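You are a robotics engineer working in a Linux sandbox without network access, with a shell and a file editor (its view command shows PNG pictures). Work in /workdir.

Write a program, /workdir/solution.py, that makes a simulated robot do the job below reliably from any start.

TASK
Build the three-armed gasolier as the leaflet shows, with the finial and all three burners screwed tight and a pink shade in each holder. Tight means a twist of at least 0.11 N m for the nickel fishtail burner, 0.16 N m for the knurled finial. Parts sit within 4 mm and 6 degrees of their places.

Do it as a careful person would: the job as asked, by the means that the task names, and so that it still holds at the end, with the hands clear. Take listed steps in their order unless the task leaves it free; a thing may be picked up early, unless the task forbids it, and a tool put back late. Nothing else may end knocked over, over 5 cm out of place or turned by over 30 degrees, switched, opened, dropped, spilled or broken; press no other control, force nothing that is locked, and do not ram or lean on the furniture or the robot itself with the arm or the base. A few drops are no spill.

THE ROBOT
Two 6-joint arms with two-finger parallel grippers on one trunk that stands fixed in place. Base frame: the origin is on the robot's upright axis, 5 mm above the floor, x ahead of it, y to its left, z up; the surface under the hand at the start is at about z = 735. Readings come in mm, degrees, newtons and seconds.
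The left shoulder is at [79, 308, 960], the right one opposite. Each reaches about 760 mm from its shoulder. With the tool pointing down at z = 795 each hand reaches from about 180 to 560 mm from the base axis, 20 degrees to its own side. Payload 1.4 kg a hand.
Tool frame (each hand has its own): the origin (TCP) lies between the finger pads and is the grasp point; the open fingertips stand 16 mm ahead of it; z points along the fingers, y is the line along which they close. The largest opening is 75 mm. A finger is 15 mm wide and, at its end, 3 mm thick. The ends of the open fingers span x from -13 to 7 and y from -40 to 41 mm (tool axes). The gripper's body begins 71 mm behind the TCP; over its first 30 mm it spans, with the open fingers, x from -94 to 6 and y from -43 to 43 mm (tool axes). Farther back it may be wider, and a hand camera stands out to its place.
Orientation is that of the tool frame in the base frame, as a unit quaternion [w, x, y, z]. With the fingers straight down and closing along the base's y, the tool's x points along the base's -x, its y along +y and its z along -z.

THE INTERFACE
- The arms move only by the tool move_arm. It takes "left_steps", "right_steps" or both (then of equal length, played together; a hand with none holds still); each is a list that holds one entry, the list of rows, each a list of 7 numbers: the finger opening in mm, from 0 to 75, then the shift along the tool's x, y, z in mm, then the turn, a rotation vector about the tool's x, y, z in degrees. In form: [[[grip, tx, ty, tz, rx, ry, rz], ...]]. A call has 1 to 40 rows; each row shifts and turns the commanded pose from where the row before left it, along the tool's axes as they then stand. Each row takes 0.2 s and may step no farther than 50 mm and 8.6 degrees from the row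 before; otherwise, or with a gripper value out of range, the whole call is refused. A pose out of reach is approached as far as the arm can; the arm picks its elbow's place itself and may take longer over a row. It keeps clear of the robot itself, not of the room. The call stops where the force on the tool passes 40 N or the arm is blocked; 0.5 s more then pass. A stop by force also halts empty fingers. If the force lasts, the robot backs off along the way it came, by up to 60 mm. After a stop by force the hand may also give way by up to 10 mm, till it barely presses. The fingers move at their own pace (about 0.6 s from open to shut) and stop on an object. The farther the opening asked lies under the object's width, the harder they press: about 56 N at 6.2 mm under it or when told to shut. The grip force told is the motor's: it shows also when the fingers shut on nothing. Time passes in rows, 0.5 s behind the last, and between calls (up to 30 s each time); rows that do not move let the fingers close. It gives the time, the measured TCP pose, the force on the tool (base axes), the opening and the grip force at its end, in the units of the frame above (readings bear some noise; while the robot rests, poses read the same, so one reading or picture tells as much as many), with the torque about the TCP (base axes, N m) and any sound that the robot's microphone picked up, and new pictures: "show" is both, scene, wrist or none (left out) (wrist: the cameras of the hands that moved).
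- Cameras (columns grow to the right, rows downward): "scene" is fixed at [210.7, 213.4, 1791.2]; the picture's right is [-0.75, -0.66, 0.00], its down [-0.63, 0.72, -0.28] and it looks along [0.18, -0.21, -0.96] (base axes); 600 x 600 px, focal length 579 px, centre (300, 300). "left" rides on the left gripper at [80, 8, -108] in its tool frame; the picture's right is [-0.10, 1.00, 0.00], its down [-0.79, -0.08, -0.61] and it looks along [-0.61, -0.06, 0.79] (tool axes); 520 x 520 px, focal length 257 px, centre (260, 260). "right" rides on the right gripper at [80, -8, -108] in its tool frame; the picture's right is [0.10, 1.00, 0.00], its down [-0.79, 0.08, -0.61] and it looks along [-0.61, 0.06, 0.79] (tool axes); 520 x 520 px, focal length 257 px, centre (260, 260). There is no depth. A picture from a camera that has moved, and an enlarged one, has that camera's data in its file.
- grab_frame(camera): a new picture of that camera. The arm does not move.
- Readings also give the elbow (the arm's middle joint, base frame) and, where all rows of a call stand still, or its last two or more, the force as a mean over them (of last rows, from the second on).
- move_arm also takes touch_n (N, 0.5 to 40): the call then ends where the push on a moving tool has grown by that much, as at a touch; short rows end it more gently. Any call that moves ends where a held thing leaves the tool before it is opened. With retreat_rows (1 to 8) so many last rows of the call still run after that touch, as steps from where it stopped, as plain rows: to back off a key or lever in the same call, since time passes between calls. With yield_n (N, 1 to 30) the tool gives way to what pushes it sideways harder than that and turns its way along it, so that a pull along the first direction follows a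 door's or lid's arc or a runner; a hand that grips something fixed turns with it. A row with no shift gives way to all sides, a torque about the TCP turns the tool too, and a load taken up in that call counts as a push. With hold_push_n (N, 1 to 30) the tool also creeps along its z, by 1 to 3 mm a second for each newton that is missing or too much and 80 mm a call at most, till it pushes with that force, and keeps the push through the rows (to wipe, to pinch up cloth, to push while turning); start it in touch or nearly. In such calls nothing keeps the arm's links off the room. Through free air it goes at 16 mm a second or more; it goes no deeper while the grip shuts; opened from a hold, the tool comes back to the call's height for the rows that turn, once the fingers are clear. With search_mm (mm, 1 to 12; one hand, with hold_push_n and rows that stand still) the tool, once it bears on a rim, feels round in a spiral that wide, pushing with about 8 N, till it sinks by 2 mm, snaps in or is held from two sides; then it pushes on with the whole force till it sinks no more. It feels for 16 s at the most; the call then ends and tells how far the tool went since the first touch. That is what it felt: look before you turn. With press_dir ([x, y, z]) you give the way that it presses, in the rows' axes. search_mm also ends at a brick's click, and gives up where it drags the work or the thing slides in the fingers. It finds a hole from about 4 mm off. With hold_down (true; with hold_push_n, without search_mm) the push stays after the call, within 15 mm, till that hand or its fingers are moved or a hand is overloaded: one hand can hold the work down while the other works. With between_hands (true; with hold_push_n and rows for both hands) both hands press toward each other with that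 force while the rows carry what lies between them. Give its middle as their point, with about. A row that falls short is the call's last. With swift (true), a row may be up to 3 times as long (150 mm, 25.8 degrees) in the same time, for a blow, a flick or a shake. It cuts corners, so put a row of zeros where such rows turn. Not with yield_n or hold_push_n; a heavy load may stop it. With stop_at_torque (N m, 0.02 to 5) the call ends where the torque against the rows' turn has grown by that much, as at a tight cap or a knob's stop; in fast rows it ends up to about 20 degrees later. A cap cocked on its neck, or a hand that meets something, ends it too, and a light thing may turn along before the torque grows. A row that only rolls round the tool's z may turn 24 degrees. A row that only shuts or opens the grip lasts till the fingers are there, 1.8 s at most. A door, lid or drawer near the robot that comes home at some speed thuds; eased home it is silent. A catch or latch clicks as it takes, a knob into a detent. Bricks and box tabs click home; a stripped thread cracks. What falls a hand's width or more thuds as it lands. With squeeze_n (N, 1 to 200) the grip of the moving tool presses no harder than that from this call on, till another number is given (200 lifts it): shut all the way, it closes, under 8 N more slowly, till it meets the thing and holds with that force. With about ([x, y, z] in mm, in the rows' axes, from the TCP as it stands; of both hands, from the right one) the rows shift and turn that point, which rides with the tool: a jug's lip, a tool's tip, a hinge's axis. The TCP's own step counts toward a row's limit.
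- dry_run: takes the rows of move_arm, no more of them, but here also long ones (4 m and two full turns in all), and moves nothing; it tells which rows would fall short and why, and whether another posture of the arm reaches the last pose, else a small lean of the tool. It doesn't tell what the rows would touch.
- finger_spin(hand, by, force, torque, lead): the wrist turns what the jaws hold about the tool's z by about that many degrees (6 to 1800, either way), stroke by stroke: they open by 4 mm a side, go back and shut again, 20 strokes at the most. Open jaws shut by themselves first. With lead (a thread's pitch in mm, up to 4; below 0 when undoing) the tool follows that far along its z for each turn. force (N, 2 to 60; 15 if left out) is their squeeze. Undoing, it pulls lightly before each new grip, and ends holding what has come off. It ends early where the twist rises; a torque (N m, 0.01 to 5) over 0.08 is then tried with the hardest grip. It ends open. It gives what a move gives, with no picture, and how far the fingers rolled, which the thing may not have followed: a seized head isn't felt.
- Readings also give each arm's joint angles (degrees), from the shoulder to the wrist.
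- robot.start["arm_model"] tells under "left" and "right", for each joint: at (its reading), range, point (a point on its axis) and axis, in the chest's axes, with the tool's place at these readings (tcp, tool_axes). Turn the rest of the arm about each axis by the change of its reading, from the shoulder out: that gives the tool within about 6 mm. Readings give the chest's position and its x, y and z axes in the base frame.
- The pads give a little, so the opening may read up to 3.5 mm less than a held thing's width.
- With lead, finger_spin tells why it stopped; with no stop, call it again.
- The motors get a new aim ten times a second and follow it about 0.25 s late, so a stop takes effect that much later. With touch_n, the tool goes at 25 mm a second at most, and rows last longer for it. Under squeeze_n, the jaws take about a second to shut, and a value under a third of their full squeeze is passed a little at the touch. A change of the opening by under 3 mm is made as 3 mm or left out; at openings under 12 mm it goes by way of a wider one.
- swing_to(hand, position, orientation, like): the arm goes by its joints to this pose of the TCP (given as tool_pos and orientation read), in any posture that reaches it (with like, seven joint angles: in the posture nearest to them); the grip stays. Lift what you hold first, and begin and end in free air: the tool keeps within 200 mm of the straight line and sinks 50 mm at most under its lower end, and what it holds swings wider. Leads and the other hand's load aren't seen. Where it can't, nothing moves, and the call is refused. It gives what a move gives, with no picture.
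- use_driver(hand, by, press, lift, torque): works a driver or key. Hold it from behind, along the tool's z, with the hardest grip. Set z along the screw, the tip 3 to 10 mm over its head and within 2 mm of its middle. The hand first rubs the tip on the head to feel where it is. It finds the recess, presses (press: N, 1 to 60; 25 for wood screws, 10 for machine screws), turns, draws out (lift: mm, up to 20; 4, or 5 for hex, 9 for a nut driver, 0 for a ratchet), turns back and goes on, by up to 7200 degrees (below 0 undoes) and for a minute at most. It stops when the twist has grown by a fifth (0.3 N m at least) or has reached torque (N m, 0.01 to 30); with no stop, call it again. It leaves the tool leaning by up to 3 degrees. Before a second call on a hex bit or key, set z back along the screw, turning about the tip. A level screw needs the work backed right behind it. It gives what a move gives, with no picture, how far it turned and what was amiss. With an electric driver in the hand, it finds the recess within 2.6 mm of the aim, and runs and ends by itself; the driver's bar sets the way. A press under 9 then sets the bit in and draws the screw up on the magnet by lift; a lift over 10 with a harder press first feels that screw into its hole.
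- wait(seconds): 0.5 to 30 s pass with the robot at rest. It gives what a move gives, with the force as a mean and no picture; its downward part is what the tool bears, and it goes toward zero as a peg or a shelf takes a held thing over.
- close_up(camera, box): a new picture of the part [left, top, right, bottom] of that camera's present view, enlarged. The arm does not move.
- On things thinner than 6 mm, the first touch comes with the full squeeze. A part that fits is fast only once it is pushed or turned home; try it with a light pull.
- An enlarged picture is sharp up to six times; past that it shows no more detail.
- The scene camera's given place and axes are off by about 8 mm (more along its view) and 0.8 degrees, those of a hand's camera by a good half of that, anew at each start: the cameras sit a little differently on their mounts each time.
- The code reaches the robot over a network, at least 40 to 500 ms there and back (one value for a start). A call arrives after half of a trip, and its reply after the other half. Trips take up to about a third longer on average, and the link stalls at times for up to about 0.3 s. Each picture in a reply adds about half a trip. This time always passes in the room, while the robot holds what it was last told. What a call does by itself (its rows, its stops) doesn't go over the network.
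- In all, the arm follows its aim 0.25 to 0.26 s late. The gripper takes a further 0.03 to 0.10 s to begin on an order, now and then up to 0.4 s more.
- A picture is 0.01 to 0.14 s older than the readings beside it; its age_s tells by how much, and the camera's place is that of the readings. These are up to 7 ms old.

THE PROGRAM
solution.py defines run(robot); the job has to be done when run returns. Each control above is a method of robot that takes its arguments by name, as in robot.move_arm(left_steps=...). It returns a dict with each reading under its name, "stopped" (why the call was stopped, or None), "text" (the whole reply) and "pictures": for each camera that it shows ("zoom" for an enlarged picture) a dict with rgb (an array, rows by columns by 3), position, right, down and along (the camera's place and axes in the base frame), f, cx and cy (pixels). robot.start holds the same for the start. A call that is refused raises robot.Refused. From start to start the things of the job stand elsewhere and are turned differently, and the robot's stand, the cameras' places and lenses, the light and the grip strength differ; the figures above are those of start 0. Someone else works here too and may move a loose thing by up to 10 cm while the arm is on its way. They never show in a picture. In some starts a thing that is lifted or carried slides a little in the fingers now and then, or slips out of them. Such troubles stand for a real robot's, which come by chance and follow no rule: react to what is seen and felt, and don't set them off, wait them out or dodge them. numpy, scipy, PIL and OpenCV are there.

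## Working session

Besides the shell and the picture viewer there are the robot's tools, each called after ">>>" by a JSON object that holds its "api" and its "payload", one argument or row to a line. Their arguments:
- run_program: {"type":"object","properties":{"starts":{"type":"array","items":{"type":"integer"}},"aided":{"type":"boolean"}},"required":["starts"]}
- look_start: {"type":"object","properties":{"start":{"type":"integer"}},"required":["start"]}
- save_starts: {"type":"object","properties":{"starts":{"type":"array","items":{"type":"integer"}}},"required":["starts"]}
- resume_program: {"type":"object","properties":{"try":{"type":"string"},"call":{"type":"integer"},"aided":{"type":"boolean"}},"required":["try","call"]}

Start 0 reads:
clock: 0.0
left_tool_pos: [295.0, 413.8, 970.4]
left_orientation: [0.0, -0.002, 1.0, 0.003]
left_wrist_force: [0.3, 0.7, 1.1]
left_wrist_torque: [-0.02, 0.0, 0.0]
left_width: 74.9
left_finger_force: 0.0
left_joint angles: [-22.1, 6.2, 0.0, 100.2, 73.5, 90.2, -21.9]
left_elbow: [105.1, 318.0, 1222.0]
right_tool_pos: [324.0, -227.8, 971.8]
right_orientation: [0.006, 0.001, 1.0, 0.005]
right_wrist_force: [0.6, -1.4, -0.4]
right_wrist_torque: [0.02, -0.02, 0.01]
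right_width: 74.9
right_finger_force: 0.1
right_joint angles: [13.0, 8.9, 0.0, 96.7, 73.6, 89.6, 13.0]
right_elbow: [119.1, -285.9, 1221.0]
chest position: [0.1, 0.1, 959.8]
chest axes: [[1.0, -0.0005, 0.0], [0.0005, 1.0, 0.0], [0.0, 0.0, 1.0]]
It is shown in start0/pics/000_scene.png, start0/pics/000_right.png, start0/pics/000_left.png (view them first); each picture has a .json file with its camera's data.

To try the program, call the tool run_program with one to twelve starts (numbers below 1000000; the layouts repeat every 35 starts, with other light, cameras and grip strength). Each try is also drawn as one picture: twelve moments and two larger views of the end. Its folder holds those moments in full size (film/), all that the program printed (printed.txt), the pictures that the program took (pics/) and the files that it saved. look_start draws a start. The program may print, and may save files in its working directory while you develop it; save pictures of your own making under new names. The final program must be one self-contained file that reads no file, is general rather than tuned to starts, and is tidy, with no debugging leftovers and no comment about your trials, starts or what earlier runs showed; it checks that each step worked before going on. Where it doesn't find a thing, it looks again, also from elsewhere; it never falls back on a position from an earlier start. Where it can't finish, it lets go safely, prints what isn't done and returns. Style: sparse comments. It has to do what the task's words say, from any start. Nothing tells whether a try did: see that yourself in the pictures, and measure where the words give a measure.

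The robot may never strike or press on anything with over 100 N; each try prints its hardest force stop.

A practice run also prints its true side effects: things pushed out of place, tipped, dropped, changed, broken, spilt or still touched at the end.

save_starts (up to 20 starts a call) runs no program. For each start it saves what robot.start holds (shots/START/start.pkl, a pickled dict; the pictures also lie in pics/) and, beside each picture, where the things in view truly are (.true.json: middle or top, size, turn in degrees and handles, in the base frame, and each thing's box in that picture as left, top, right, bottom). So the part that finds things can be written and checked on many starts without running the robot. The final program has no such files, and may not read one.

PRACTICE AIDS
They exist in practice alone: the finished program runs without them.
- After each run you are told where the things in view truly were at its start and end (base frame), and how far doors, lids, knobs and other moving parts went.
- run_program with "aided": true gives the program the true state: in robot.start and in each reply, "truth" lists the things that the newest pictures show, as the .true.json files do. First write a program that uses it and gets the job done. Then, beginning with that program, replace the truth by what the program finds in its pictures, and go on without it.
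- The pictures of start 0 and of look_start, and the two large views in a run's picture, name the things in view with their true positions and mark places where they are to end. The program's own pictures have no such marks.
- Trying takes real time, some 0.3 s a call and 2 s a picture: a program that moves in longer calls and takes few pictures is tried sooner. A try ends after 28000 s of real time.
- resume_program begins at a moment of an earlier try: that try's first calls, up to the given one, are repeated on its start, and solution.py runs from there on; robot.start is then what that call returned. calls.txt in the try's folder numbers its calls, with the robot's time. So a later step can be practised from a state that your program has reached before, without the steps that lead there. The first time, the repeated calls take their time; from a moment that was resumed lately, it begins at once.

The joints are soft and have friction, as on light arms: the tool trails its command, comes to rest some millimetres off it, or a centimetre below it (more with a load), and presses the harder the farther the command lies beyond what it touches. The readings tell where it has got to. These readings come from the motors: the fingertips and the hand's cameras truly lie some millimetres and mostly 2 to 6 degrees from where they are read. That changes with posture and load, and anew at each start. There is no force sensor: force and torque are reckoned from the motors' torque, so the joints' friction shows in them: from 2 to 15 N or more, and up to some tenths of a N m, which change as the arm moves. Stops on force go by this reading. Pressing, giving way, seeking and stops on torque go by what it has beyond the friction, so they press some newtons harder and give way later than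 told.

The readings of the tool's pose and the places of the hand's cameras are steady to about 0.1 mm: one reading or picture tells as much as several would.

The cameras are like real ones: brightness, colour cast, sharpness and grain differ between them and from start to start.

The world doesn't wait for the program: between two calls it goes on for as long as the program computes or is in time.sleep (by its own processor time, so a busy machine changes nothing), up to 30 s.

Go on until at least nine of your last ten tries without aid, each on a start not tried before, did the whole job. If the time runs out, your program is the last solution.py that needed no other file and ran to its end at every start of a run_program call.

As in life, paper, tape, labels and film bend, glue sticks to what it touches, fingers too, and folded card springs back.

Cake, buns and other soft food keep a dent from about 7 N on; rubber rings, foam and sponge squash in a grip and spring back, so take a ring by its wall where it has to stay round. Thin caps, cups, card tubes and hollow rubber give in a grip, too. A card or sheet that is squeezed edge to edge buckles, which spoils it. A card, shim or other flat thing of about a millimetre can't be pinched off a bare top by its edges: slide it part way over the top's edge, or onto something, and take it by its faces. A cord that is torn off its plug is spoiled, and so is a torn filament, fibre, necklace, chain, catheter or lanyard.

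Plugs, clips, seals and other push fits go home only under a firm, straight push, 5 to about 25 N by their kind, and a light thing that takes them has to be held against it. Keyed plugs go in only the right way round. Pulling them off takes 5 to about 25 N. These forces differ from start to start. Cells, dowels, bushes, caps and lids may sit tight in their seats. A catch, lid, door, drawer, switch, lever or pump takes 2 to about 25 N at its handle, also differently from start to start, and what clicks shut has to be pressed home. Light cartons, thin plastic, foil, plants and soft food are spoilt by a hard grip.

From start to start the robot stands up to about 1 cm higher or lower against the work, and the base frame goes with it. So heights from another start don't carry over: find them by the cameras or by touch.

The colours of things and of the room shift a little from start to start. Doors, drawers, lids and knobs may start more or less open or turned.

```bash
cd /workdir; ls -laR . | head -50; cat start0/pics/*.json; nproc; free -g; python3 -c "import cv2, scipy, numpy; print(cv2.__version__, scipy.__version__, numpy.__version__)"
```

```text
.:
total 16
drwxr-xr-x  4 agent agent 4096 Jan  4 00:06 .
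drwxr-xr-x 22 root  root  4096 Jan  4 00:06 ..
drwxr-xr-x  2 agent agent 4096 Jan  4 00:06 pics
drwxr-xr-x  3 agent agent 4096 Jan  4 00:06 start0

./pics:
total 8
drwxr-xr-x 2 agent agent 4096 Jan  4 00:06 .
drwxr-xr-x 4 agent agent 4096 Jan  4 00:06 ..

./start0:
total 12
drwxr-xr-x 3 agent agent 4096 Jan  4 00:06 .
drwxr-xr-x 4 agent agent 4096 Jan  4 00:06 ..
drwxr-xr-x 2 agent agent 4096 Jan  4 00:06 pics

./start0/pics:
total 1280
drwxr-xr-x 2 agent agent   4096 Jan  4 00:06 .
drwxr-xr-x 3 agent agent   4096 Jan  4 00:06 ..
-rw-r--r-- 1 agent agent    197 Jan  1  1970 000_left.json
-rw-r--r-- 1 agent agent 352792 Jan  1  1970 000_left.png
-rw-r--r-- 1 agent agent    197 Jan  1  1970 000_right.json
-rw-r--r-- 1 agent agent 349632 Jan  1  1970 000_right.png
-rw-r--r-- 1 agent agent    196 Jan  1  1970 000_scene.json
-rw-r--r-- 1 agent agent 579666 Jan  1  1970 000_scene.png
{"position": [215.7, 420.1, 1078.1], "right": [0.0942, 0.9955, 0.0031], "down": [0.7881, -0.0764, 0.6108], "along": [0.6083, -0.0551, -0.7918], "f": 257.2, "cx": 260.0, "cy": 260.0, "age_s": 0.023}{"position": [241.9, -236.2, 1079.0], "right": [-0.0965, 0.9953, 0.0079], "down": [0.7811, 0.0708, 0.6203], "along": [0.6169, 0.0661, -0.7843], "f": 257.2, "cx": 260.0, "cy": 260.0, "age_s": 0.019}{"position": [210.7, 213.4, 1791.2], "right": [-0.7508, -0.6605, 0.0], "down": [-0.6347, 0.7215, -0.2767], "along": [0.1828, -0.2078, -0.961], "f": 578.9, "cx": 300.0, "cy": 300.0, "age_s": 0.093}2
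               total        used        free      shared  buff/cache   available
Mem:               3           0           3           0           0           3
Swap:              0           0           0
4.12.0 1.16.1 2.3.5
```

View /workdir/start0/pics/000_scene.png

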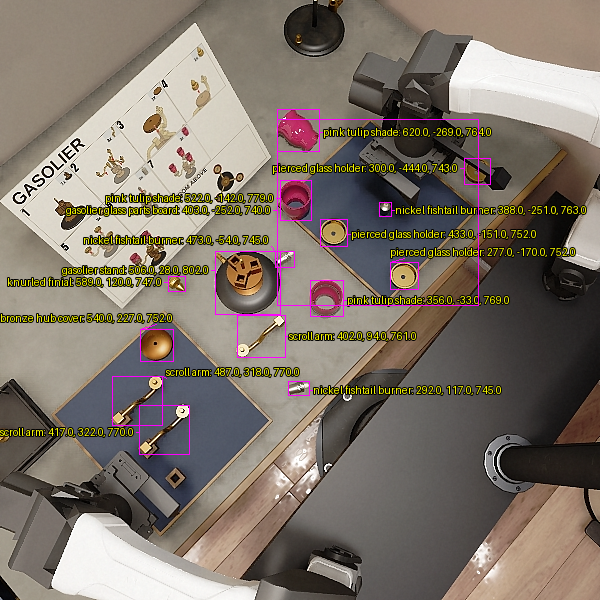

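View /workdir/start0/pics/000_right.png

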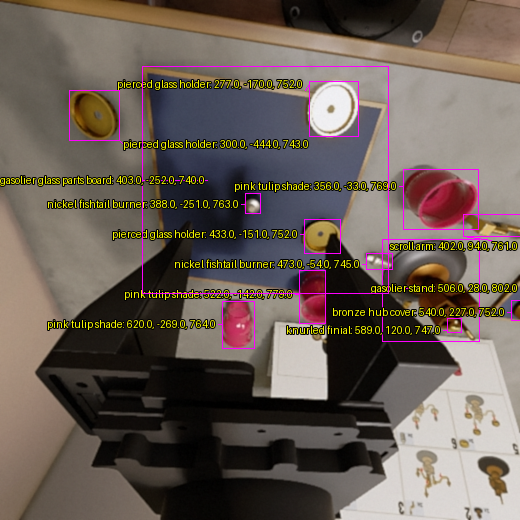

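View /workdir/start0/pics/000_left.png

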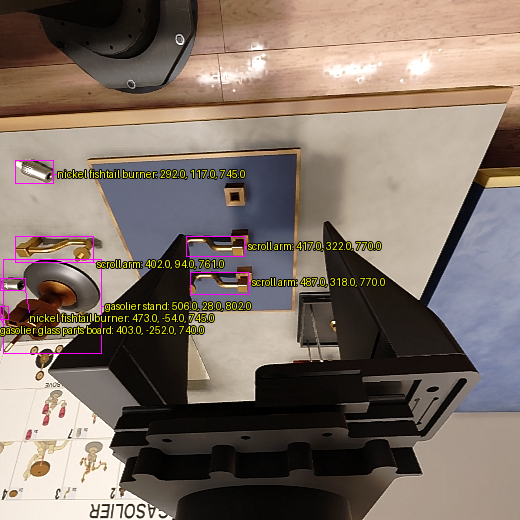

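>>> {"api": "save_starts", "payload": {
  "starts": [0,1,2,3,4,5,6,7,8,9,10,11,12,13,14,15,16,17,18,19]
}}

```text
shots/0: start.pkl, pics/000_scene.true.json, pics/000_right.true.json, pics/000_left.true.json
shots/1: start.pkl, pics/000_scene.true.json, pics/000_right.true.json, pics/000_left.true.json
shots/2: start.pkl, pics/000_scene.true.json, pics/000_right.true.json, pics/000_left.true.json
shots/3: start.pkl, pics/000_scene.true.json, pics/000_right.true.json, pics/000_left.true.json
shots/4: start.pkl, pics/000_scene.true.json, pics/000_right.true.json, pics/000_left.true.json
shots/5: start.pkl, pics/000_scene.true.json, pics/000_right.true.json, pics/000_left.true.json
shots/6: start.pkl, pics/000_scene.true.json, pics/000_right.true.json, pics/000_left.true.json
shots/7: start.pkl, pics/000_scene.true.json, pics/000_right.true.json, pics/000_left.true.json
shots/8: start.pkl, pics/000_scene.true.json, pics/000_right.true.json, pics/000_left.true.json
shots/9: start.pkl, pics/000_scene.true.json, pics/000_right.true.json, pics/000_left.true.json
shots/10: start.pkl, pics/000_scene.true.json, pics/000_right.true.json, pics/000_left.true.json
shots/11: start.pkl, pics/000_scene.true.json, pics/000_right.true.json, pics/000_left.true.json
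shots/12: start.pkl, pics/000_scene.true.json, pics/000_right.true.json, pics/000_left.true.json
shots/13: start.pkl, pics/000_scene.true.json, pics/000_right.true.json, pics/000_left.true.json
shots/14: start.pkl, pics/000_scene.true.json, pics/000_right.true.json, pics/000_left.true.json
shots/15: start.pkl, pics/000_scene.true.json, pics/000_right.true.json, pics/000_left.true.json
shots/16: start.pkl, pics/000_scene.true.json, pics/000_right.true.json, pics/000_left.true.json
shots/17: start.pkl, pics/000_scene.true.json, pics/000_right.true.json, pics/000_left.true.json
shots/18: start.pkl, pics/000_scene.true.json, pics/000_right.true.json, pics/000_left.true.json
shots/19: start.pkl, pics/000_scene.true.json, pics/000_right.true.json, pics/000_left.true.json
```

```bash
cd /workdir; ls -R shots | head -40; cat shots/0/pics/*scene*.true.json
```

```text
shots:
0
1
10
11
12
13
14
15
16
17
18
19
2
3
4
5
6
7
8
9

shots/0:
pics
start.pkl

shots/0/pics:
000_left.json
000_left.png
000_left.true.json
000_right.json
000_right.png
000_right.true.json
000_scene.json
000_scene.png
000_scene.true.json

shots/1:
pics
start.pkl
{"time_s": 0.0, "things": [{"name": "gasolier stand", "centre": [506.0, 28.0, 802.0], "size": [124.0, 144.0, 134.0], "yaw": -92.0, "tilt": 0, "foot_top_z": [735.0, 869.0], "box": [215, 251, 280, 314]}, {"name": "scroll arm", "centre": [402.0, 94.0, 761.0], "size": [103.0, 22.0, 55.0], "yaw": 80.0, "tilt": 3, "foot_top_z": [730.0, 791.0], "box": [237, 315, 285, 357]}, {"name": "pierced glass holder", "centre": [277.0, -170.0, 752.0], "size": [51.0, 51.0, 15.0], "yaw": -116.0, "tilt": 0, "foot_top_z": [745.0, 760.0], "box": [390, 262, 418, 289]}, {"name": "pink tulip shade", "centre": [356.0, -33.0, 769.0], "size": [58.0, 58.0, 68.0], "yaw": -58.0, "tilt":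 0, "foot_top_z": [735.0, 803.0], "box": [310, 280, 343, 316]}, {"name": "scroll arm", "centre": [417.0, 322.0, 770.0], "size": [103.0, 22.0, 55.0], "yaw": -94.0, "tilt": 3, "foot_top_z": [740.0, 800.0], "box": [139, 405, 189, 454]}, {"name": "pierced glass holder", "centre": [433.0, -151.0, 752.0], "size": [51.0, 51.0, 15.0], "yaw": 115.0, "tilt": 0, "foot_top_z": [745.0, 760.0], "box": [320, 219, 347, 246]}, {"name": "pink tulip shade", "centre": [620.0, -269.0, 764.0], "size": [58.0, 58.0, 68.0], "yaw": 89.0, "tilt": 89, "foot_top_z": [724.0, 803.0], "box": [277, 109, 319, 151]}, {"name": "scroll arm", "centre": [487.0, 318.0, 770.0], "size": [103.0, 22.0, 55.0], "yaw": -94.0, "tilt": 3, "foot_top_z": [740.0, 800.0], "box": [112, 376, 162, 425]}, {"name": "pierced glass holder", "centre": [300.0, -444.0, 743.0], "size": [51.0, 51.0, 15.0], "yaw": -166.0, "tilt": 0, "foot_top_z": [735.0, 750.0], "box": [464, 158, 490, 184]}, {"name": "pink tulip shade", "centre": [522.0, -142.0, 779.0], "size": [58.0, 58.0, 68.0], "yaw": 114.0, "tilt": 0, "foot_top_z": [745.0, 813.0], "box": [280, 180, 311, 220]}, {"name": "bronze hub cover", "centre": [540.0, 227.0, 752.0], "size": [58.0, 58.0, 14.0], "yaw": -167.0, "tilt": 0, "foot_top_z": [745.0, 759.0], "box": [140, 329, 173, 361]}, {"name": "nickel fishtail burner", "centre": [292.0, 117.0, 745.0], "size": [19.0, 19.0, 37.0], "yaw": 145.0, "tilt": 90, "foot_top_z": [733.0, 756.0], "box": [288, 381, 309, 395]}, {"name": "nickel fishtail burner", "centre": [388.0, -251.0, 763.0], "size": [19.0, 19.0, 37.0], "yaw": -94.0, "tilt": 0, "foot_top_z": [745.0, 782.0], "box": [379, 202, 391, 216]}, {"name": "nickel fishtail burner", "centre": [473.0, -54.0, 745.0], "size": [19.0, 19.0, 37.0], "yaw": 167.0, "tilt": 90, "foot_top_z": [733.0,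 757.0], "box": [275, 251, 294, 267]}, {"name": "knurled finial", "centre": [589.0, 120.0, 747.0], "size": [24.0, 24.0, 34.0], "yaw": -179.0, "tilt": 90, "foot_top_z": [735.0, 759.0], "box": [168, 276, 185, 291]}, {"name": "gasolier glass parts board", "centre": [403.0, -252.0, 740.0], "size": [270.0, 290.0, 9.0], "yaw": -94.0, "tilt": 0, "foot_top_z": [735.0, 745.0], "box": [277, 119, 478, 305]}]}
```

>>> {"api": "save_starts", "payload": {
  "starts": [20,21,22,23,24,25,26,27,28,29,30,31,32,33,34]
}}

```text
shots/20: start.pkl, pics/000_scene.true.json, pics/000_right.true.json, pics/000_left.true.json
shots/21: start.pkl, pics/000_scene.true.json, pics/000_right.true.json, pics/000_left.true.json
shots/22: start.pkl, pics/000_scene.true.json, pics/000_right.true.json, pics/000_left.true.json
shots/23: start.pkl, pics/000_scene.true.json, pics/000_right.true.json, pics/000_left.true.json
shots/24: start.pkl, pics/000_scene.true.json, pics/000_right.true.json, pics/000_left.true.json
shots/25: start.pkl, pics/000_scene.true.json, pics/000_right.true.json, pics/000_left.true.json
shots/26: start.pkl, pics/000_scene.true.json, pics/000_right.true.json, pics/000_left.true.json
shots/27: start.pkl, pics/000_scene.true.json, pics/000_right.true.json, pics/000_left.true.json
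shots/28: start.pkl, pics/000_scene.true.json, pics/000_right.true.json, pics/000_left.true.json
shots/29: start.pkl, pics/000_scene.true.json, pics/000_right.true.json, pics/000_left.true.json
shots/30: start.pkl, pics/000_scene.true.json, pics/000_right.true.json, pics/000_left.true.json
shots/31: start.pkl, pics/000_scene.true.json, pics/000_right.true.json, pics/000_left.true.json
shots/32: start.pkl, pics/000_scene.true.json, pics/000_right.true.json, pics/000_left.true.json
shots/33: start.pkl, pics/000_scene.true.json, pics/000_right.true.json, pics/000_left.true.json
shots/34: start.pkl, pics/000_scene.true.json, pics/000_right.true.json, pics/000_left.true.json
```

```bash
cd /workdir; cat > solution.py <<'EOF'
import numpy as np
from PIL import Image
def run(robot):
    for k,v in robot.start.items():
        if k!='pictures': print(k, v)
    for i,b in enumerate([[0,20,280,300],[0,130,110,240],[60,90,170,200],[110,30,250,170],[40,200,180,320],[130,120,270,260],[205,240,295,330]]):
        r=robot.close_up(camera='scene',box=b)
        print({k:v for k,v in r.items() if k not in('pictures','truth')})
        print({k:v for k,v in r['pictures']['zoom'].items() if k!='rgb'}, r['pictures']['zoom']['rgb'].shape)
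EOF
python3 - <<'EOF'
import pickle
s=pickle.load(open('/workdir/shots/0/start.pkl','rb'))
for k,v in s.items():
    if k!='pictures': print(k, v)
EOF
```

```text
stopped None
text clock: 0.0
left_tool_pos: [295.0, 413.8, 970.4]
left_orientation: [0.0, -0.002, 1.0, 0.003]
left_wrist_force: [0.3, 0.7, 1.1]
left_wrist_torque: [-0.02, 0.0, 0.0]
left_width: 74.9
left_finger_force: 0.0
left_joint angles: [-22.1, 6.2, 0.0, 100.2, 73.5, 90.2, -21.9]
left_elbow: [105.1, 318.0, 1222.0]
right_tool_pos: [324.0, -227.8, 971.8]
right_orientation: [0.006, 0.001, 1.0, 0.005]
right_wrist_force: [0.6, -1.4, -0.4]
right_wrist_torque: [0.02, -0.02, 0.01]
right_width: 74.9
right_finger_force: 0.1
right_joint angles: [13.0, 8.9, 0.0, 96.7, 73.6, 89.6, 13.0]
right_elbow: [119.1, -285.9, 1221.0]
chest position: [0.1, 0.1, 959.8]
chest axes: [[1.0, -0.0005, 0.0], [0.0005, 1.0, 0.0], [0.0, 0.0, 1.0]]
clock 0.0
left_tool_pos [295.0, 413.8, 970.4]
left_orientation [0.0, -0.002, 1.0, 0.003]
left_wrist_force [0.3, 0.7, 1.1]
left_wrist_torque [-0.02, 0.0, 0.0]
left_width 74.9
left_finger_force 0.0
left_joint angles [-22.1, 6.2, 0.0, 100.2, 73.5, 90.2, -21.9]
left_elbow [105.1, 318.0, 1222.0]
right_tool_pos [324.0, -227.8, 971.8]
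right_orientation [0.006, 0.001, 1.0, 0.005]
right_wrist_force [0.6, -1.4, -0.4]
right_wrist_torque [0.02, -0.02, 0.01]
right_width 74.9
right_finger_force 0.1
right_joint angles [13.0, 8.9, 0.0, 96.7, 73.6, 89.6, 13.0]
right_elbow [119.1, -285.9, 1221.0]
chest position [0.1, 0.1, 959.8]
chest axes [[1.0, -0.0005, 0.0], [0.0005, 1.0, 0.0], [0.0, 0.0, 1.0]]
arm_model {'left': {'at': [-22.13, 6.25, 0.0, 100.16, 73.47, 90.23, -21.93], 'range': [[-148.0, 173.0], [-88.0, 118.0], [0.0, 0.0], [2.0, 175.0], [-88.0, 88.0], [2.0, 178.0], [-118.0, 118.0]], 'point': [[60.0, 300.0, -40.9], [78.5, 307.5, 0.0], [78.5, 307.5, 0.0], [105.2, 318.3, 262.4], [338.6, 413.3, 250.8], [375.3, 428.2, 176.9], [338.7, 413.5, 141.5]], 'axis': [[0.0, 0.0, -1.0], [-0.3768, 0.9263, 0.0], [0.0, 0.0, 0.0], [-0.3768, 0.9263, 0.0], [-0.3768, 0.9263, 0.0], [0.9263, 0.3768, 0.0021], [-0.0005, -0.0046, 1.0]], 'slides': [False, False, False, False, False, False, False], 'tcp': [294.8, 414.0, 10.5], 'tool_axes': [[-1.0, -0.0036, -0.0005], [-0.0036, 1.0, 0.0046], [0.0005, 0.0046, -1.0]]}, 'right': {'at': [13.01, 8.95, 0.0, 96.69, 73.58, 89.57, 13.04], 'range': [[-148.0, 173.0], [-88.0, 118.0], [0.0, 0.0], [2.0, 175.0], [-88.0, 88.0], [2.0, 178.0], [-118.0, 118.0]], 'point': [[60.0, -300.0, -40.9], [79.5, -295.5, 0.0], [79.5, -295.5, 0.0], [119.5, -286.2, 260.8], [365.1, -229.5, 252.5], [404.6, -220.4, 179.1], [366.5, -228.9, 143.2]], 'axis': [[0.0, 0.0, 1.0], [-0.2251, 0.9743, 0.0], [0.0, 0.0, 0.0], [-0.2251, 0.9743, 0.0], [-0.2251, 0.9743, 0.0], [-0.9743, -0.2251, -0.0136], [0.0116, 0.0104, -0.9999]], 'slides': [False, False, False, False, False, False, False], 'tcp': [324.0, -227.5, 11.7], 'tool_axes': [[-0.9999, 0.0005, -0.0116], [0.0004, 0.9999, 0.0104], [0.0116, 0.0104, -0.9999]]}}
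```

>>> {"api": "run_program", "payload": {
  "starts": [0],
  "aided": true
}}

```text
start 0: the program ran to its end; ended at 3 s after 7 calls; force stops 0; side effects: none; picture: runs/003_start0/film.png
truly, at the start (base frame, mm): gasolier stand middle [506.0, 28.0, 802.0], turned -92.0 degrees; scroll arm middle [402.0, 94.0, 761.0], turned 80.0 degrees; pierced glass holder middle [277.0, -170.0, 752.0], turned -116.0 degrees; pink tulip shade middle [356.0, -33.0, 769.0], turned -58.0 degrees; scroll arm middle [417.0, 322.0, 770.0], turned -94.0 degrees; pierced glass holder middle [433.0, -151.0, 752.0], turned 115.0 degrees; pink tulip shade middle [620.0, -269.0, 764.0], turned 89.0 degrees; scroll arm middle [487.0, 318.0, 770.0], turned -94.0 degrees; pierced glass holder middle [300.0, -444.0, 743.0], turned -166.0 degrees; pink tulip shade middle [522.0, -142.0, 779.0], turned 114.0 degrees; bronze hub cover middle [540.0, 227.0, 752.0], turned -167.0 degrees; nickel fishtail burner middle [292.0, 117.0, 745.0], turned 145.0 degrees; nickel fishtail burner middle [388.0, -251.0, 763.0], turned -94.0 degrees; nickel fishtail burner middle [473.0, -54.0, 745.0], turned 167.0 degrees; knurled finial middle [589.0, 120.0, 747.0], turned -179.0 degrees; gasolier glass parts board middle [403.0, -252.0, 740.0], turned -94.0 degrees
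truly, at the end (base frame, mm): gasolier stand middle [506.0, 28.0, 802.0], turned -92.0 degrees; scroll arm middle [402.0, 94.0, 761.0], turned 80.0 degrees; pierced glass holder middle [277.0, -170.0, 752.0], turned -116.0 degrees; pink tulip shade middle [356.0, -33.0, 769.0], turned -58.0 degrees; scroll arm middle [417.0, 322.0, 770.0], turned -94.0 degrees; pierced glass holder middle [433.0, -151.0, 752.0], turned 115.0 degrees; pink tulip shade middle [620.0, -269.0, 764.0], turned 89.0 degrees; scroll arm middle [487.0, 318.0, 770.0], turned -94.0 degrees; pierced glass holder middle [300.0, -444.0, 743.0], turned -166.0 degrees; pink tulip shade middle [522.0, -142.0, 779.0], turned 114.0 degrees; bronze hub cover middle [540.0, 227.0, 752.0], turned -167.0 degrees; nickel fishtail burner middle [292.0, 117.0, 745.0], turned 145.0 degrees; nickel fishtail burner middle [388.0, -251.0, 763.0], turned -94.0 degrees; nickel fishtail burner middle [473.0, -54.0, 745.0], turned 167.0 degrees; knurled finial middle [589.0, 120.0, 747.0], turned -179.0 degrees; gasolier glass parts board middle [403.0, -252.0, 740.0], turned -94.0 degrees
array([ 210.7,  213.4, 1791.2]), 'right': array([-0.7508, -0.6605,  0.    ]), 'down': array([-0.6347,  0.7215, -0.2767]), 'along': array([ 0.1828, -0.2078, -0.961 ]), 'f': 1240.5, 'cx': 642.9, 'cy': 600.0, 'age_s': 0.072} (600, 600, 3)
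{'stopped': None, 'text': '5.45 times; it has an f, cx and cy of its own', '5.45 times; it has an f, cx and cy of its own': ''}
{'position': array([ 210.7,  213.4, 1791.2]), 'right': array([-0.7508, -0.6605,  0.    ]), 'down': array([-0.6347,  0.7215, -0.2767]), 'along': array([ 0.1828, -0.2078, -0.961 ]), 'f': 3157.7, 'cx': 1636.4, 'cy': 927.3, 'age_s': 0.1} (600, 600, 3)
{'stopped': None, 'text': '5.45 times; it has an f, cx and cy of its own', '5.45 times; it has an f, cx and cy of its own': ''}
{'position': array([ 210.7,  213.4, 1791.2]), 'right': array([-0.7508, -0.6605,  0.    ]), 'down': array([-0.6347,  0.7215, -0.2767]), 'along': array([ 0.1828, -0.2078, -0.961 ]), 'f': 3157.7, 'cx': 1309.1, 'cy': 1145.5, 'age_s': 0.081} (600, 600, 3)
{'stopped': None, 'text': '4.29 times; it has an f, cx and cy of its own', '4.29 times; it has an f, cx and cy of its own': ''}
{'position': array([ 210.7,  213.4, 1791.2]), 'right': array([-0.7508, -0.6605,  0.    ]), 'down': array([-0.6347,  0.7215, -0.2767]), 'along': array([ 0.1828, -0.2078, -0.961 ]), 'f': 2481.0, 'cx': 814.3, 'cy': 1157.1, 'age_s': 0.109} (600, 600, 3)
{'stopped': None, 'text': '4.29 times; it has an f, cx and cy of its own', '4.29 times; it has an f, cx and cy of its own': ''}
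{'position': array([ 210.7,  213.4, 1791.2]), 'right': array([-0.7508, -0.6605,  0.    ]), 'down': array([-0.6347,  0.7215, -0.2767]), 'along': array([ 0.1828, -0.2078, -0.961 ]), 'f': 2481.0, 'cx': 1114.3, 'cy': 471.4, 'age_s': 0.06} (600, 600, 3)
{'stopped': None, 'text': '4.29 times; it has an f, cx and cy of its own', '4.29 times; it has an f, cx and cy of its own': ''}
{'position': array([ 210.7,  213.4, 1791.2]), 'right': array([-0.7508, -0.6605,  0.    ]), 'down': array([-0.6347,  0.7215, -0.2767]), 'along': array([ 0.1828, -0.2078, -0.961 ]), 'f': 2481.0, 'cx': 728.6, 'cy': 771.4, 'age_s': 0.088} (600, 600, 3)
{'stopped': None, 'text': '6.67 times; it has an f, cx and cy of its own', '6.67 times; it has an f, cx and cy of its own': ''}
{'position': array([ 210.7,  213.4, 1791.2]), 'right': array([-0.7508, -0.6605,  0.    ]), 'down': array([-0.6347,  0.7215, -0.2767]), 'along': array([ 0.1828, -0.2078, -0.961 ]), 'f': 3859.4, 'cx': 633.3, 'cy': 400.0, 'age_s': 0.069} (600, 600, 3)
```

```bash
cd /workdir; ls -R runs/003_start0; cat runs/003_start0/calls.txt; grep -n truth runs/003_start0/printed.txt | head -c 6000
```

```text
runs/003_start0:
calls.txt
film
film.png
pics
printed.txt
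solution.py

runs/003_start0/film:
00_0s.png
01_0s.png
02_0s.png
03_0s.png
04_0s.png
05_0s.png
06_3s.png
07_3s.png
08_3s.png
09_3s.png
10_3s.png
11_3s.png

runs/003_start0/pics:
000_left.json
000_left.png
000_right.json
000_right.png
000_scene.json
000_scene.png
001_zoom.json
001_zoom.png
002_zoom.json
002_zoom.png
003_zoom.json
003_zoom.png
004_zoom.json
004_zoom.png
005_zoom.json
005_zoom.png
006_zoom.json
006_zoom.png
007_zoom.json
007_zoom.png
1 0.2 s close_up
2 0.6 s close_up
3 1.1 s close_up
4 1.5 s close_up
5 1.9 s close_up
6 2.3 s close_up
7 2.8 s close_up
40:truth [{'name': 'gasolier stand', 'centre': [506.0, 28.0, 802.0], 'size': [124.0, 144.0, 134.0], 'yaw': -92.0, 'tilt': 0, 'foot_top_z': [735.0, 869.0]}, {'name': 'scroll arm', 'centre': [402.0, 94.0, 761.0], 'size': [103.0, 22.0, 55.0], 'yaw': 80.0, 'tilt': 3, 'foot_top_z': [730.0, 791.0]}, {'name': 'pierced glass holder', 'centre': [277.0, -170.0, 752.0], 'size': [51.0, 51.0, 15.0], 'yaw': -116.0, 'tilt': 0, 'foot_top_z': [745.0, 760.0]}, {'name': 'pink tulip shade', 'centre': [356.0, -33.0, 769.0], 'size': [58.0, 58.0, 68.0], 'yaw': -58.0, 'tilt': 0, 'foot_top_z': [735.0, 803.0]}, {'name': 'scroll arm', 'centre': [417.0, 322.0, 770.0], 'size': [103.0, 22.0, 55.0], 'yaw': -94.0, 'tilt': 3, 'foot_top_z': [740.0, 800.0]}, {'name': 'pierced glass holder', 'centre': [433.0, -151.0, 752.0], 'size': [51.0, 51.0, 15.0], 'yaw': 115.0, 'tilt': 0, 'foot_top_z': [745.0, 760.0]}, {'name': 'pink tulip shade', 'centre': [620.0, -269.0, 764.0], 'size': [58.0, 58.0, 68.0], 'yaw': 89.0, 'tilt': 89, 'foot_top_z': [724.0, 803.0]}, {'name': 'scroll arm', 'centre': [487.0, 318.0, 770.0], 'size': [103.0, 22.0, 55.0], 'yaw': -94.0, 'tilt': 3, 'foot_top_z': [740.0, 800.0]}, {'name': 'pierced glass holder', 'centre': [300.0, -444.0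, 743.0], 'size': [51.0, 51.0, 15.0], 'yaw': -166.0, 'tilt': 0, 'foot_top_z': [735.0, 750.0]}, {'name': 'pink tulip shade', 'centre': [522.0, -142.0, 779.0], 'size': [58.0, 58.0, 68.0], 'yaw': 114.0, 'tilt': 0, 'foot_top_z': [745.0, 813.0]}, {'name': 'bronze hub cover', 'centre': [540.0, 227.0, 752.0], 'size': [58.0, 58.0, 14.0], 'yaw': -167.0, 'tilt': 0, 'foot_top_z': [745.0, 759.0]}, {'name': 'nickel fishtail burner', 'centre': [292.0, 117.0, 745.0], 'size': [19.0, 19.0, 37.0], 'yaw': 145.0, 'tilt': 90, 'foot_top_z': [733.0, 756.0]}, {'name': 'nickel fishtail burner', 'centre': [388.0, -251.0, 763.0], 'size': [19.0, 19.0, 37.0], 'yaw': -94.0, 'tilt': 0, 'foot_top_z': [745.0, 782.0]}, {'name': 'nickel fishtail burner', 'centre': [473.0, -54.0, 745.0], 'size': [19.0, 19.0, 37.0], 'yaw': 167.0, 'tilt': 90, 'foot_top_z': [733.0, 757.0]}, {'name': 'knurled finial', 'centre': [589.0, 120.0, 747.0], 'size': [24.0, 24.0, 34.0], 'yaw': -179.0, 'tilt': 90, 'foot_top_z': [735.0, 759.0]}, {'name': 'gasolier glass parts board', 'centre': [403.0, -252.0, 740.0], 'size': [270.0, 290.0, 9.0], 'yaw': -94.0, 'tilt': 0, 'foot_top_z': [735.0, 745.0]}]
```

View /workdir/runs/003_start0/pics/001_zoom.png

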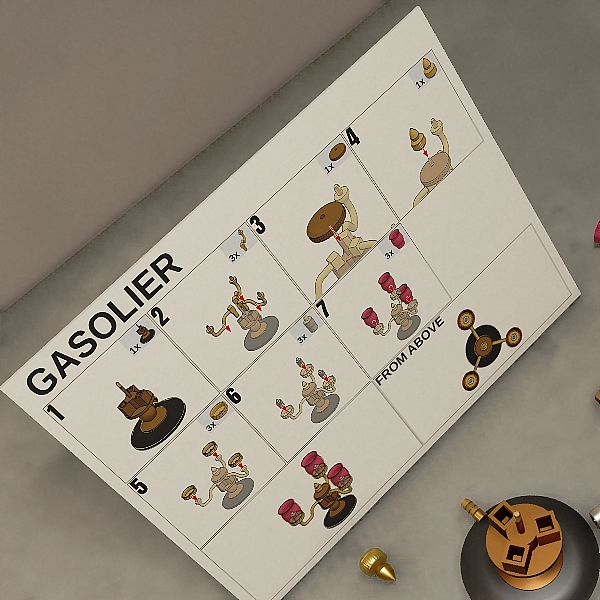

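View /workdir/runs/003_start0/pics/007_zoom.png

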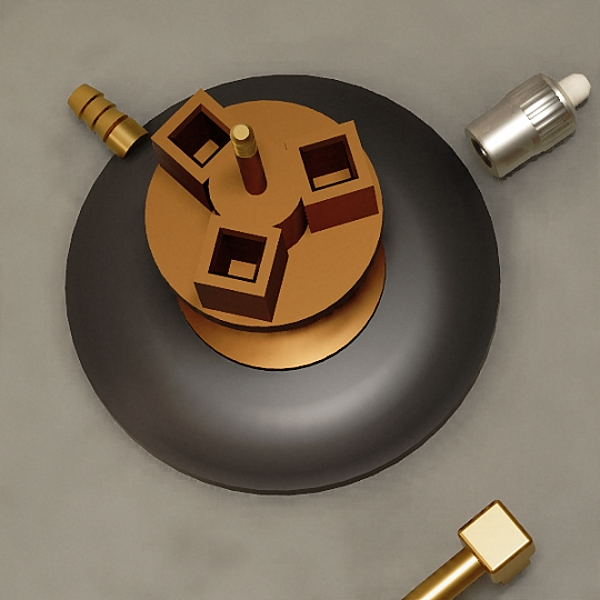

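View /workdir/runs/003_start0/film.png

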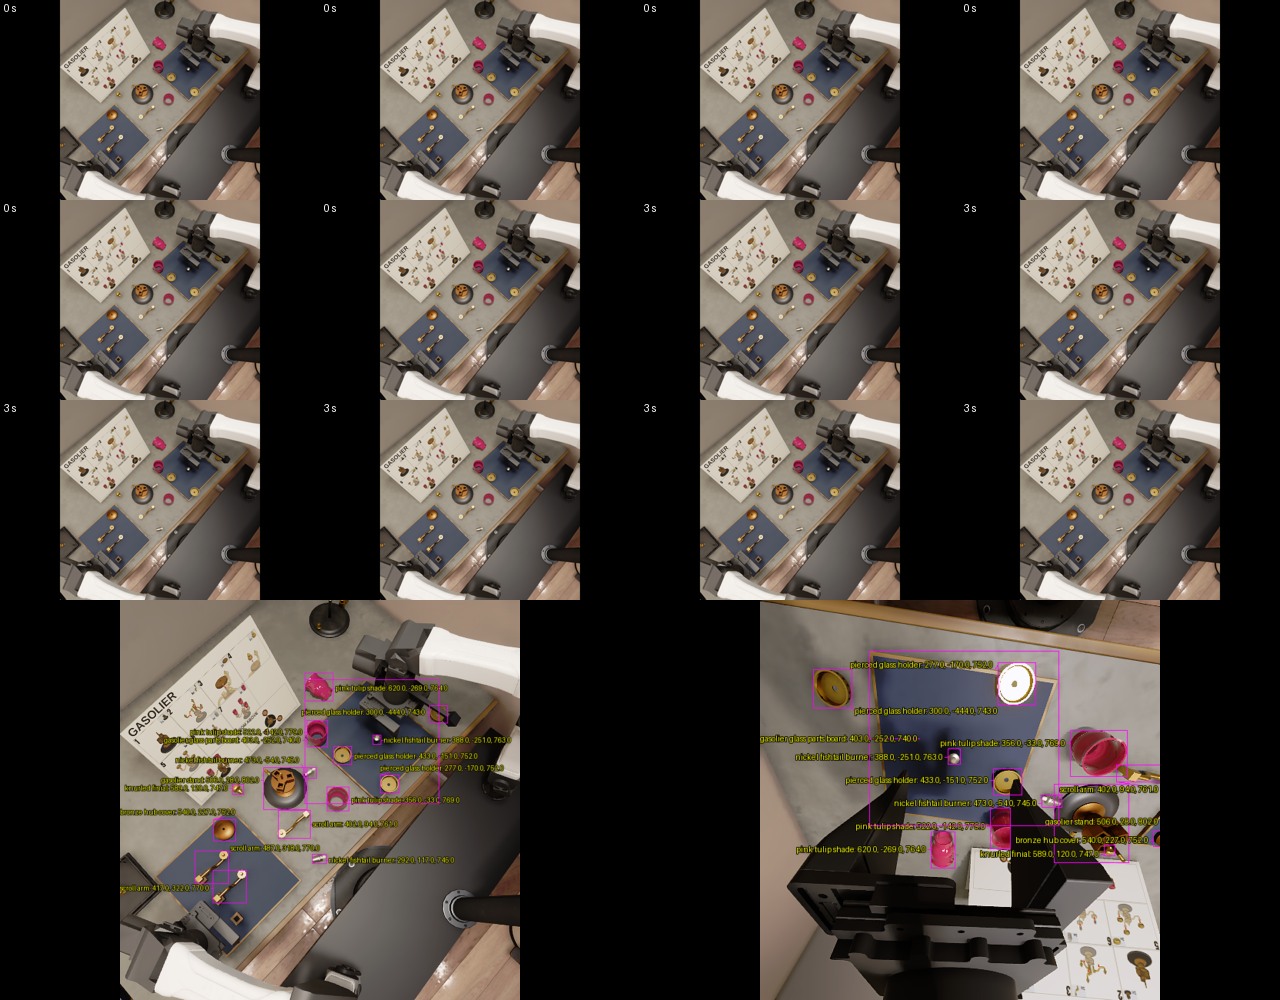

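```bash
cd /workdir
python3 - <<'EOF'
import json,glob
ab={'gasolier stand':'ST','scroll arm':'A','pierced glass holder':'H','pink tulip shade':'S','bronze hub cover':'C','nickel fishtail burner':'B','knurled finial':'F'}
names=set()
for s in range(35):
    T={}
    for c in ('scene','left','right'):
        for t in json.load(open(f'shots/{s}/pics/000_{c}.true.json'))['things']:
            T[(t['name'],tuple(t['centre']))]=t
    out=[]
    for k in sorted(T):
        t=T[k]; names.add((t['name'],tuple(t['size'])))
        if t['name'] in ab:
            c=t['centre']
            out.append(f"{ab[t['name']]}({c[0]:.0f},{c[1]:.0f}"+(f",t{t['tilt']}" if t['tilt']>4 else '')+(f",y{t['yaw']:.0f},z{t['foot_top_z'][0]:.0f}" if ab[t['name']]=='ST' else '')+")")
    print(s,len(out),' '.join(out))
for n in sorted(names): print(n)
EOF
```

```text
0 15 C(540,227) ST(506,28,y-92,z735) F(589,120,t90) B(292,117,t90) B(388,-251) B(473,-54,t90) H(277,-170) H(300,-444) H(433,-151) S(356,-33) S(522,-142) S(620,-269,t89) A(402,94) A(417,322) A(487,318)
1 15 C(485,391) ST(477,169,y-84,z738) F(400,573,t90) B(338,105,t90) B(404,-113) B(574,-15,t90) H(278,-228,t25) H(470,-112) H(641,-121) S(270,138) S(467,-284) S(577,-304,t89) A(234,365) A(367,262) A(627,500)
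2 15 C(250,510,t18) ST(474,169,y-83,z749) F(312,343,t90) B(305,128,t90) B(406,-113) B(415,19,t90) H(335,-160) H(469,-298) H(607,-82) S(298,-12) S(446,-202) S(613,83,t89) A(445,463) A(518,286) A(632,523)
3 15 C(318,615) ST(387,227,y-93,z748) F(145,451,t113) B(288,-23,t90) B(358,-245,t90) B(360,-69) H(203,265) H(253,62,t22) H(296,-228,t15) S(247,-96) S(384,98) S(492,23) A(277,343) A(354,497) A(509,568)
4 15 C(433,380) ST(439,176,y-89,z732) F(372,567,t90) B(369,-111) B(506,-243,t90) B(556,-202,t90) H(233,-39,t27) H(319,41,t14) H(511,-316) S(308,167) S(463,23) S(479,-95) A(217,200) A(231,556) A(409,282)
5 15 C(410,394) ST(535,193,y-84,z738) F(269,399,t113) B(329,-241,t90) B(375,95,t90) B(490,-101) H(369,-8) H(387,-74) H(454,62) S(389,-168) S(493,-217) S(665,129,t89) A(357,205) A(439,580) A(522,355)
6 15 C(418,329) ST(429,161,y-106,z736) F(327,464,t90) B(350,-261,t90) B(361,-128) B(424,-107,t90) H(245,-66) H(347,-74) H(594,-299) S(266,157) S(361,80,t89) S(609,-174) A(235,423) A(389,570) A(542,444)
7 15 C(331,581) ST(428,148,y-73,z740) F(384,515,t90) B(235,-104,t90) B(331,-114) B(435,285,t90) H(217,-195) H(225,29,t24) H(228,166) S(301,-317) S(391,-34) S(625,-127) A(220,478) A(227,307) A(302,343)
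8 15 C(455,401,t19) ST(369,182,y-90,z738) F(368,274,t90) B(245,258,t90) B(305,-99) B(401,97,t90) H(201,-243,t23) H(201,96) H(427,-306) S(303,-186) S(342,-14) S(558,-101) A(185,494) A(195,355) A(547,518)
9 15 C(411,305,t13) ST(484,171,y-96,z739) F(462,438,t90) B(384,-117) B(427,47,t90) B(483,-265,t82) H(262,-303) H(282,163) H(319,69) S(389,-303) S(543,54) S(620,-208,t76) A(291,261) A(517,334) A(654,458)
10 15 C(766,320) ST(576,58,y-88,z743) F(347,262,t90) B(459,-241) B(488,-55,t90) B(573,-353,t90) H(323,-431) H(351,-58) H(363,59) S(359,-226) S(494,-464,t89) S(719,-259) A(353,358) A(402,195,t67) A(625,205)
11 15 C(662,409) ST(500,158,y-93,z736) F(564,412,t90) B(426,-163) B(517,63,t90) B(640,-114,t90) H(326,42) H(328,137) H(362,-220) S(347,-345) S(549,-116) S(588,-361,t89) A(243,327) A(327,255) A(430,420)
12 15 C(326,277,t18) ST(455,130,y-91,z732) F(428,379,t90) B(283,-53,t90) B(368,-163) B(489,39,t90) H(292,111) H(510,-64) H(652,-264) S(316,30) S(463,-372,t89) S(611,-174) A(275,218) A(570,234) A(659,410)
13 15 C(611,363) ST(559,97,y-92,z750) F(585,-8,t90) B(297,-156,t90) B(466,-39,t90) B(468,-201) H(434,-294) H(454,-122) H(461,-394) S(387,67) S(539,-166) S(700,-204,t89) A(355,466) A(465,231) A(487,496)
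14 15 C(367,298) ST(454,105,y-100,z733) F(503,231,t90) B(267,-206,t90) B(341,-143) B(538,-23,t90) H(230,-353) H(240,-60) H(285,99) S(423,30,t70) S(548,-178) S(572,-274,t89) A(307,226) A(323,436) A(732,386)
15 15 C(464,217) ST(397,59,y-82,z733) F(370,428,t90) B(182,101,t90) B(268,-87,t80) B(285,-237) H(189,-80,t20) H(246,-297) H(288,-376,t27) S(226,-184) S(260,121) S(525,-277) A(202,303) A(342,238) A(552,365)
16 15 C(545,475) ST(440,148,y-94,z747) F(562,356,t90) B(284,-307,t90) B(347,-131) B(355,41,t90) H(213,-204) H(291,-242) H(312,154) S(390,-223) S(414,-71) S(547,-135) A(305,447) A(375,443) A(489,278)
17 15 C(479,391) ST(435,139,y-79,z744) F(304,394,t90) B(336,-355,t90) B(377,-66,t90) B(383,-179) H(301,86) H(509,-398) H(536,-71,t26) S(280,-200) S(465,-202) S(631,-143) A(205,397) A(310,511) A(382,399)
18 15 C(666,456) ST(535,167,y-106,z736) F(409,433,t90) B(263,-17,t90) B(330,-143,t90) B(416,-133) H(367,163) H(413,-273,t25) H(511,-244) S(411,-48) S(559,-60) S(611,-241) A(351,345) A(366,469) A(490,306)
19 15 C(517,502) ST(464,184,y-88,z741) F(416,564,t90) B(248,-23,t111) B(251,-213,t90) B(397,-103) H(499,-331) H(511,-27) H(559,72) S(304,-144) S(342,79) S(632,-164,t89) A(270,402) A(300,179) A(472,277)
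20 15 C(472,281) ST(476,111,y-89,z732) F(474,415,t90) B(380,-20,t90) B(406,-175) B(472,200,t90) H(323,-234) H(391,-386) H(553,-1) S(460,-274) S(480,-384) S(688,-214) A(293,284) A(331,101) A(430,526)
21 15 C(514,337,t18) ST(470,187,y-86,z734) F(280,248,t90) B(418,-103) B(461,91,t90) B(607,-178,t90) H(295,55) H(411,-245,t23) H(581,8,t18) S(271,170) S(410,-23) S(526,-212) A(293,463) A(415,308) A(532,518)
22 15 C(589,434) ST(408,61,y-74,z741) F(278,279,t90) B(202,-385,t90) B(318,-205) B(369,-131,t90) H(247,-16) H(463,-400) H(599,-196) S(271,-418) S(351,-286) S(456,-167) A(206,461) A(219,165) A(361,171)
23 15 C(476,340) ST(426,185,y-94,z744) F(384,479,t90) B(271,-192,t90) B(317,-100) B(514,-144,t90) H(209,274) H(277,-309) H(448,52,t15) S(280,129) S(334,21) S(405,-264) A(248,474) A(285,591) A(317,351)
24 15 C(567,253) ST(506,121,y-85,z737) F(600,506,t90) B(323,-42,t90) B(383,-146) B(542,-201,t54) H(254,-226) H(373,94) H(573,-126) S(276,126) S(413,-48) S(506,-378,t89) A(292,396) A(332,242) A(446,566)
25 15 C(565,598) ST(586,202,y-92,z748) F(469,178,t90) B(507,-91) B(612,-26,t90) B(707,-127,t90) H(421,-315) H(658,91) H(686,-62,t14) S(388,-70) S(431,91) S(548,-293) A(370,511) A(461,607) A(492,483)
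26 15 C(566,430) ST(442,75,y-97,z735) F(337,226,t90) B(333,-199) B(394,-21,t90) B(551,100,t90) H(252,-285) H(287,-404) H(594,-265) S(308,0) S(370,-116) S(494,-43) A(291,102) A(322,381) A(461,364)
27 15 C(405,582,t17) ST(464,186,y-108,z745) F(422,375,t90) B(204,-159,t90) B(367,-120) B(431,78,t90) H(289,-160) H(317,102) H(336,-323) S(474,-237) S(513,40) S(603,-137) A(218,411) A(236,536) A(268,225)
28 15 C(522,410,t18) ST(429,122,y-95,z748) F(296,299,t90) B(246,9,t90) B(364,-170) B(560,-101,t90) H(258,-192) H(313,-48) H(440,-286) S(302,93) S(413,24,t76) S(596,-239,t89) A(348,423) A(362,548) A(670,511)
29 15 C(399,330) ST(464,148,y-115,z740) F(593,399,t113) B(273,-201,t90) B(367,-119) B(560,-37,t90) H(251,-267,t13) H(274,149) H(450,-33) S(343,-329,t76) S(462,-145) S(614,-147) A(284,310) A(363,580) A(686,427)
30 15 C(459,232) ST(469,118,y-92,z740) F(406,511,t90) B(342,110,t90) B(364,-179) B(520,-370,t90) H(239,-70) H(285,-220) H(304,47) S(361,10,t89) S(411,-390,t89) S(641,-167) A(289,426) A(560,421) A(658,412)
31 15 C(275,473) ST(419,196,y-48,z737) F(282,306,t90) B(535,-185,t90) B(554,-66) B(651,106,t90) H(299,28) H(461,88) H(701,-74) S(461,-28) S(549,209,t89) S(690,-233) A(260,222) A(304,149) A(385,308)
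32 15 C(280,255) ST(389,103,y-73,z740) F(241,150,t90) B(272,-192,t90) B(329,-190) B(332,-26,t90) H(236,56) H(489,-45,t19) H(575,-303) S(265,-397,t89) S(395,-323) S(564,-212) A(245,377) A(374,265) A(564,426)
33 15 C(469,289) ST(447,127,y-82,z735) F(376,516,t90) B(327,-153) B(372,-305,t81) B(445,-128,t90) H(251,-112) H(257,-15) H(501,-109,t19) S(238,-355,t89) S(495,-8) S(541,-220) A(294,523) A(323,286) A(418,407)
34 15 C(551,193,t16) ST(538,49,y-110,z741) F(688,412,t90) B(397,-413,t90) B(418,-218) B(521,-381,t90) H(266,-391) H(471,-132) H(590,-100,t23) S(346,-300) S(377,-6) S(380,-108) A(315,120) A(371,184) A(519,466)
('bronze hub cover', (58.0, 58.0, 14.0))
('gasolier arm parts board', (270.0, 290.0, 27.0))
('gasolier glass parts board', (270.0, 290.0, 9.0))
('gasolier stand', (124.0, 144.0, 134.0))
('knurled finial', (24.0, 24.0, 34.0))
('nickel fishtail burner', (19.0, 19.0, 37.0))
('pierced glass holder', (51.0, 51.0, 15.0))
('pink tulip shade', (58.0, 58.0, 68.0))
('scroll arm', (103.0, 22.0, 55.0))
```

```bash
cd /workdir; mkdir -p tmp; python3 - <<'EOF'
import pickle, numpy as np
from PIL import Image
ims=[pickle.load(open(f'shots/{s}/start.pkl','rb'))['pictures']['scene']['rgb'] for s in range(1,10)]
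Image.fromarray(np.vstack([np.hstack(ims[i*3:i*3+3]) for i in range(3)])).save('tmp/m.png')
for s in range(35):
    d=pickle.load(open(f'shots/{s}/start.pkl','rb'))
    p=d['pictures']['scene']
    if s<12: print(s,p['position'],p['along'],p['f'],d['pictures']['left']['f'],d['pictures']['right']['f'],d['left_tool_pos'],d['right_tool_pos'])
EOF
```

```text
0 [ 210.7  213.4 1791.2] [ 0.1828 -0.2078 -0.961 ] 578.9 257.2 257.2 [295.0, 413.8, 970.4] [324.0, -227.8, 971.8]
1 [-149.6  865.5 1288.9] [ 0.5485 -0.7053 -0.4492] 557.5 257.2 257.2 [257.5, 93.6, 1000.3] [336.5, -205.9, 974.6]
2 [-145.3  912.9 1183.1] [ 0.5674 -0.7431 -0.3549] 502.6 257.2 257.2 [261.6, 470.4, 1020.5] [308.8, -130.1, 985.2]
3 [ -90.4 1035.6 1158.2] [ 0.4282 -0.8412 -0.3302] 574.1 257.2 257.2 [226.5, 492.0, 1024.3] [269.7, -47.9, 984.6]
4 [-183.7  904.6 1314.2] [ 0.5167 -0.6963 -0.4981] 751.9 257.2 257.2 [345.8, 187.9, 969.1] [312.7, -113.1, 968.8]
5 [  39.6 1011.5 1123.8] [ 0.4142 -0.8574 -0.3054] 799.6 257.2 257.2 [263.3, 459.7, 973.6] [301.0, -143.0, 1007.6]
6 [-260.5  962.5 1127.1] [ 0.6165 -0.749  -0.2427] 641.7 257.2 257.2 [249.1, 479.4, 971.3] [313.4, -114.2, 972.4]
7 [ -15.6 1329.6 1289.3] [ 0.2591 -0.8933 -0.3673] 824.2 257.2 257.2 [280.8, 437.1, 1003.9] [279.8, -180.7, 1006.3]
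8 [ -40.5  971.3 1171.6] [ 0.439  -0.8221 -0.3626] 551.6 257.2 257.2 [295.7, 155.0, 975.1] [312.8, -111.8, 974.6]
9 [ -64.8  871.3 1115.7] [ 0.5572 -0.7918 -0.2501] 507.1 257.2 257.2 [276.2, 446.4, 1022.4] [303.8, -137.9, 1021.5]
10 [ 169.3  866.6 1069.4] [ 0.3557 -0.9067 -0.2267] 523.1 257.2 257.2 [270.0, 51.1, 980.3] [307.6, -310.2, 979.3]
11 [ 191.4  119.5 1843.8] [ 0.2428 -0.0715 -0.9675] 637.7 257.2 257.2 [293.1, 419.8, 970.1] [334.9, -201.0, 972.6]
```

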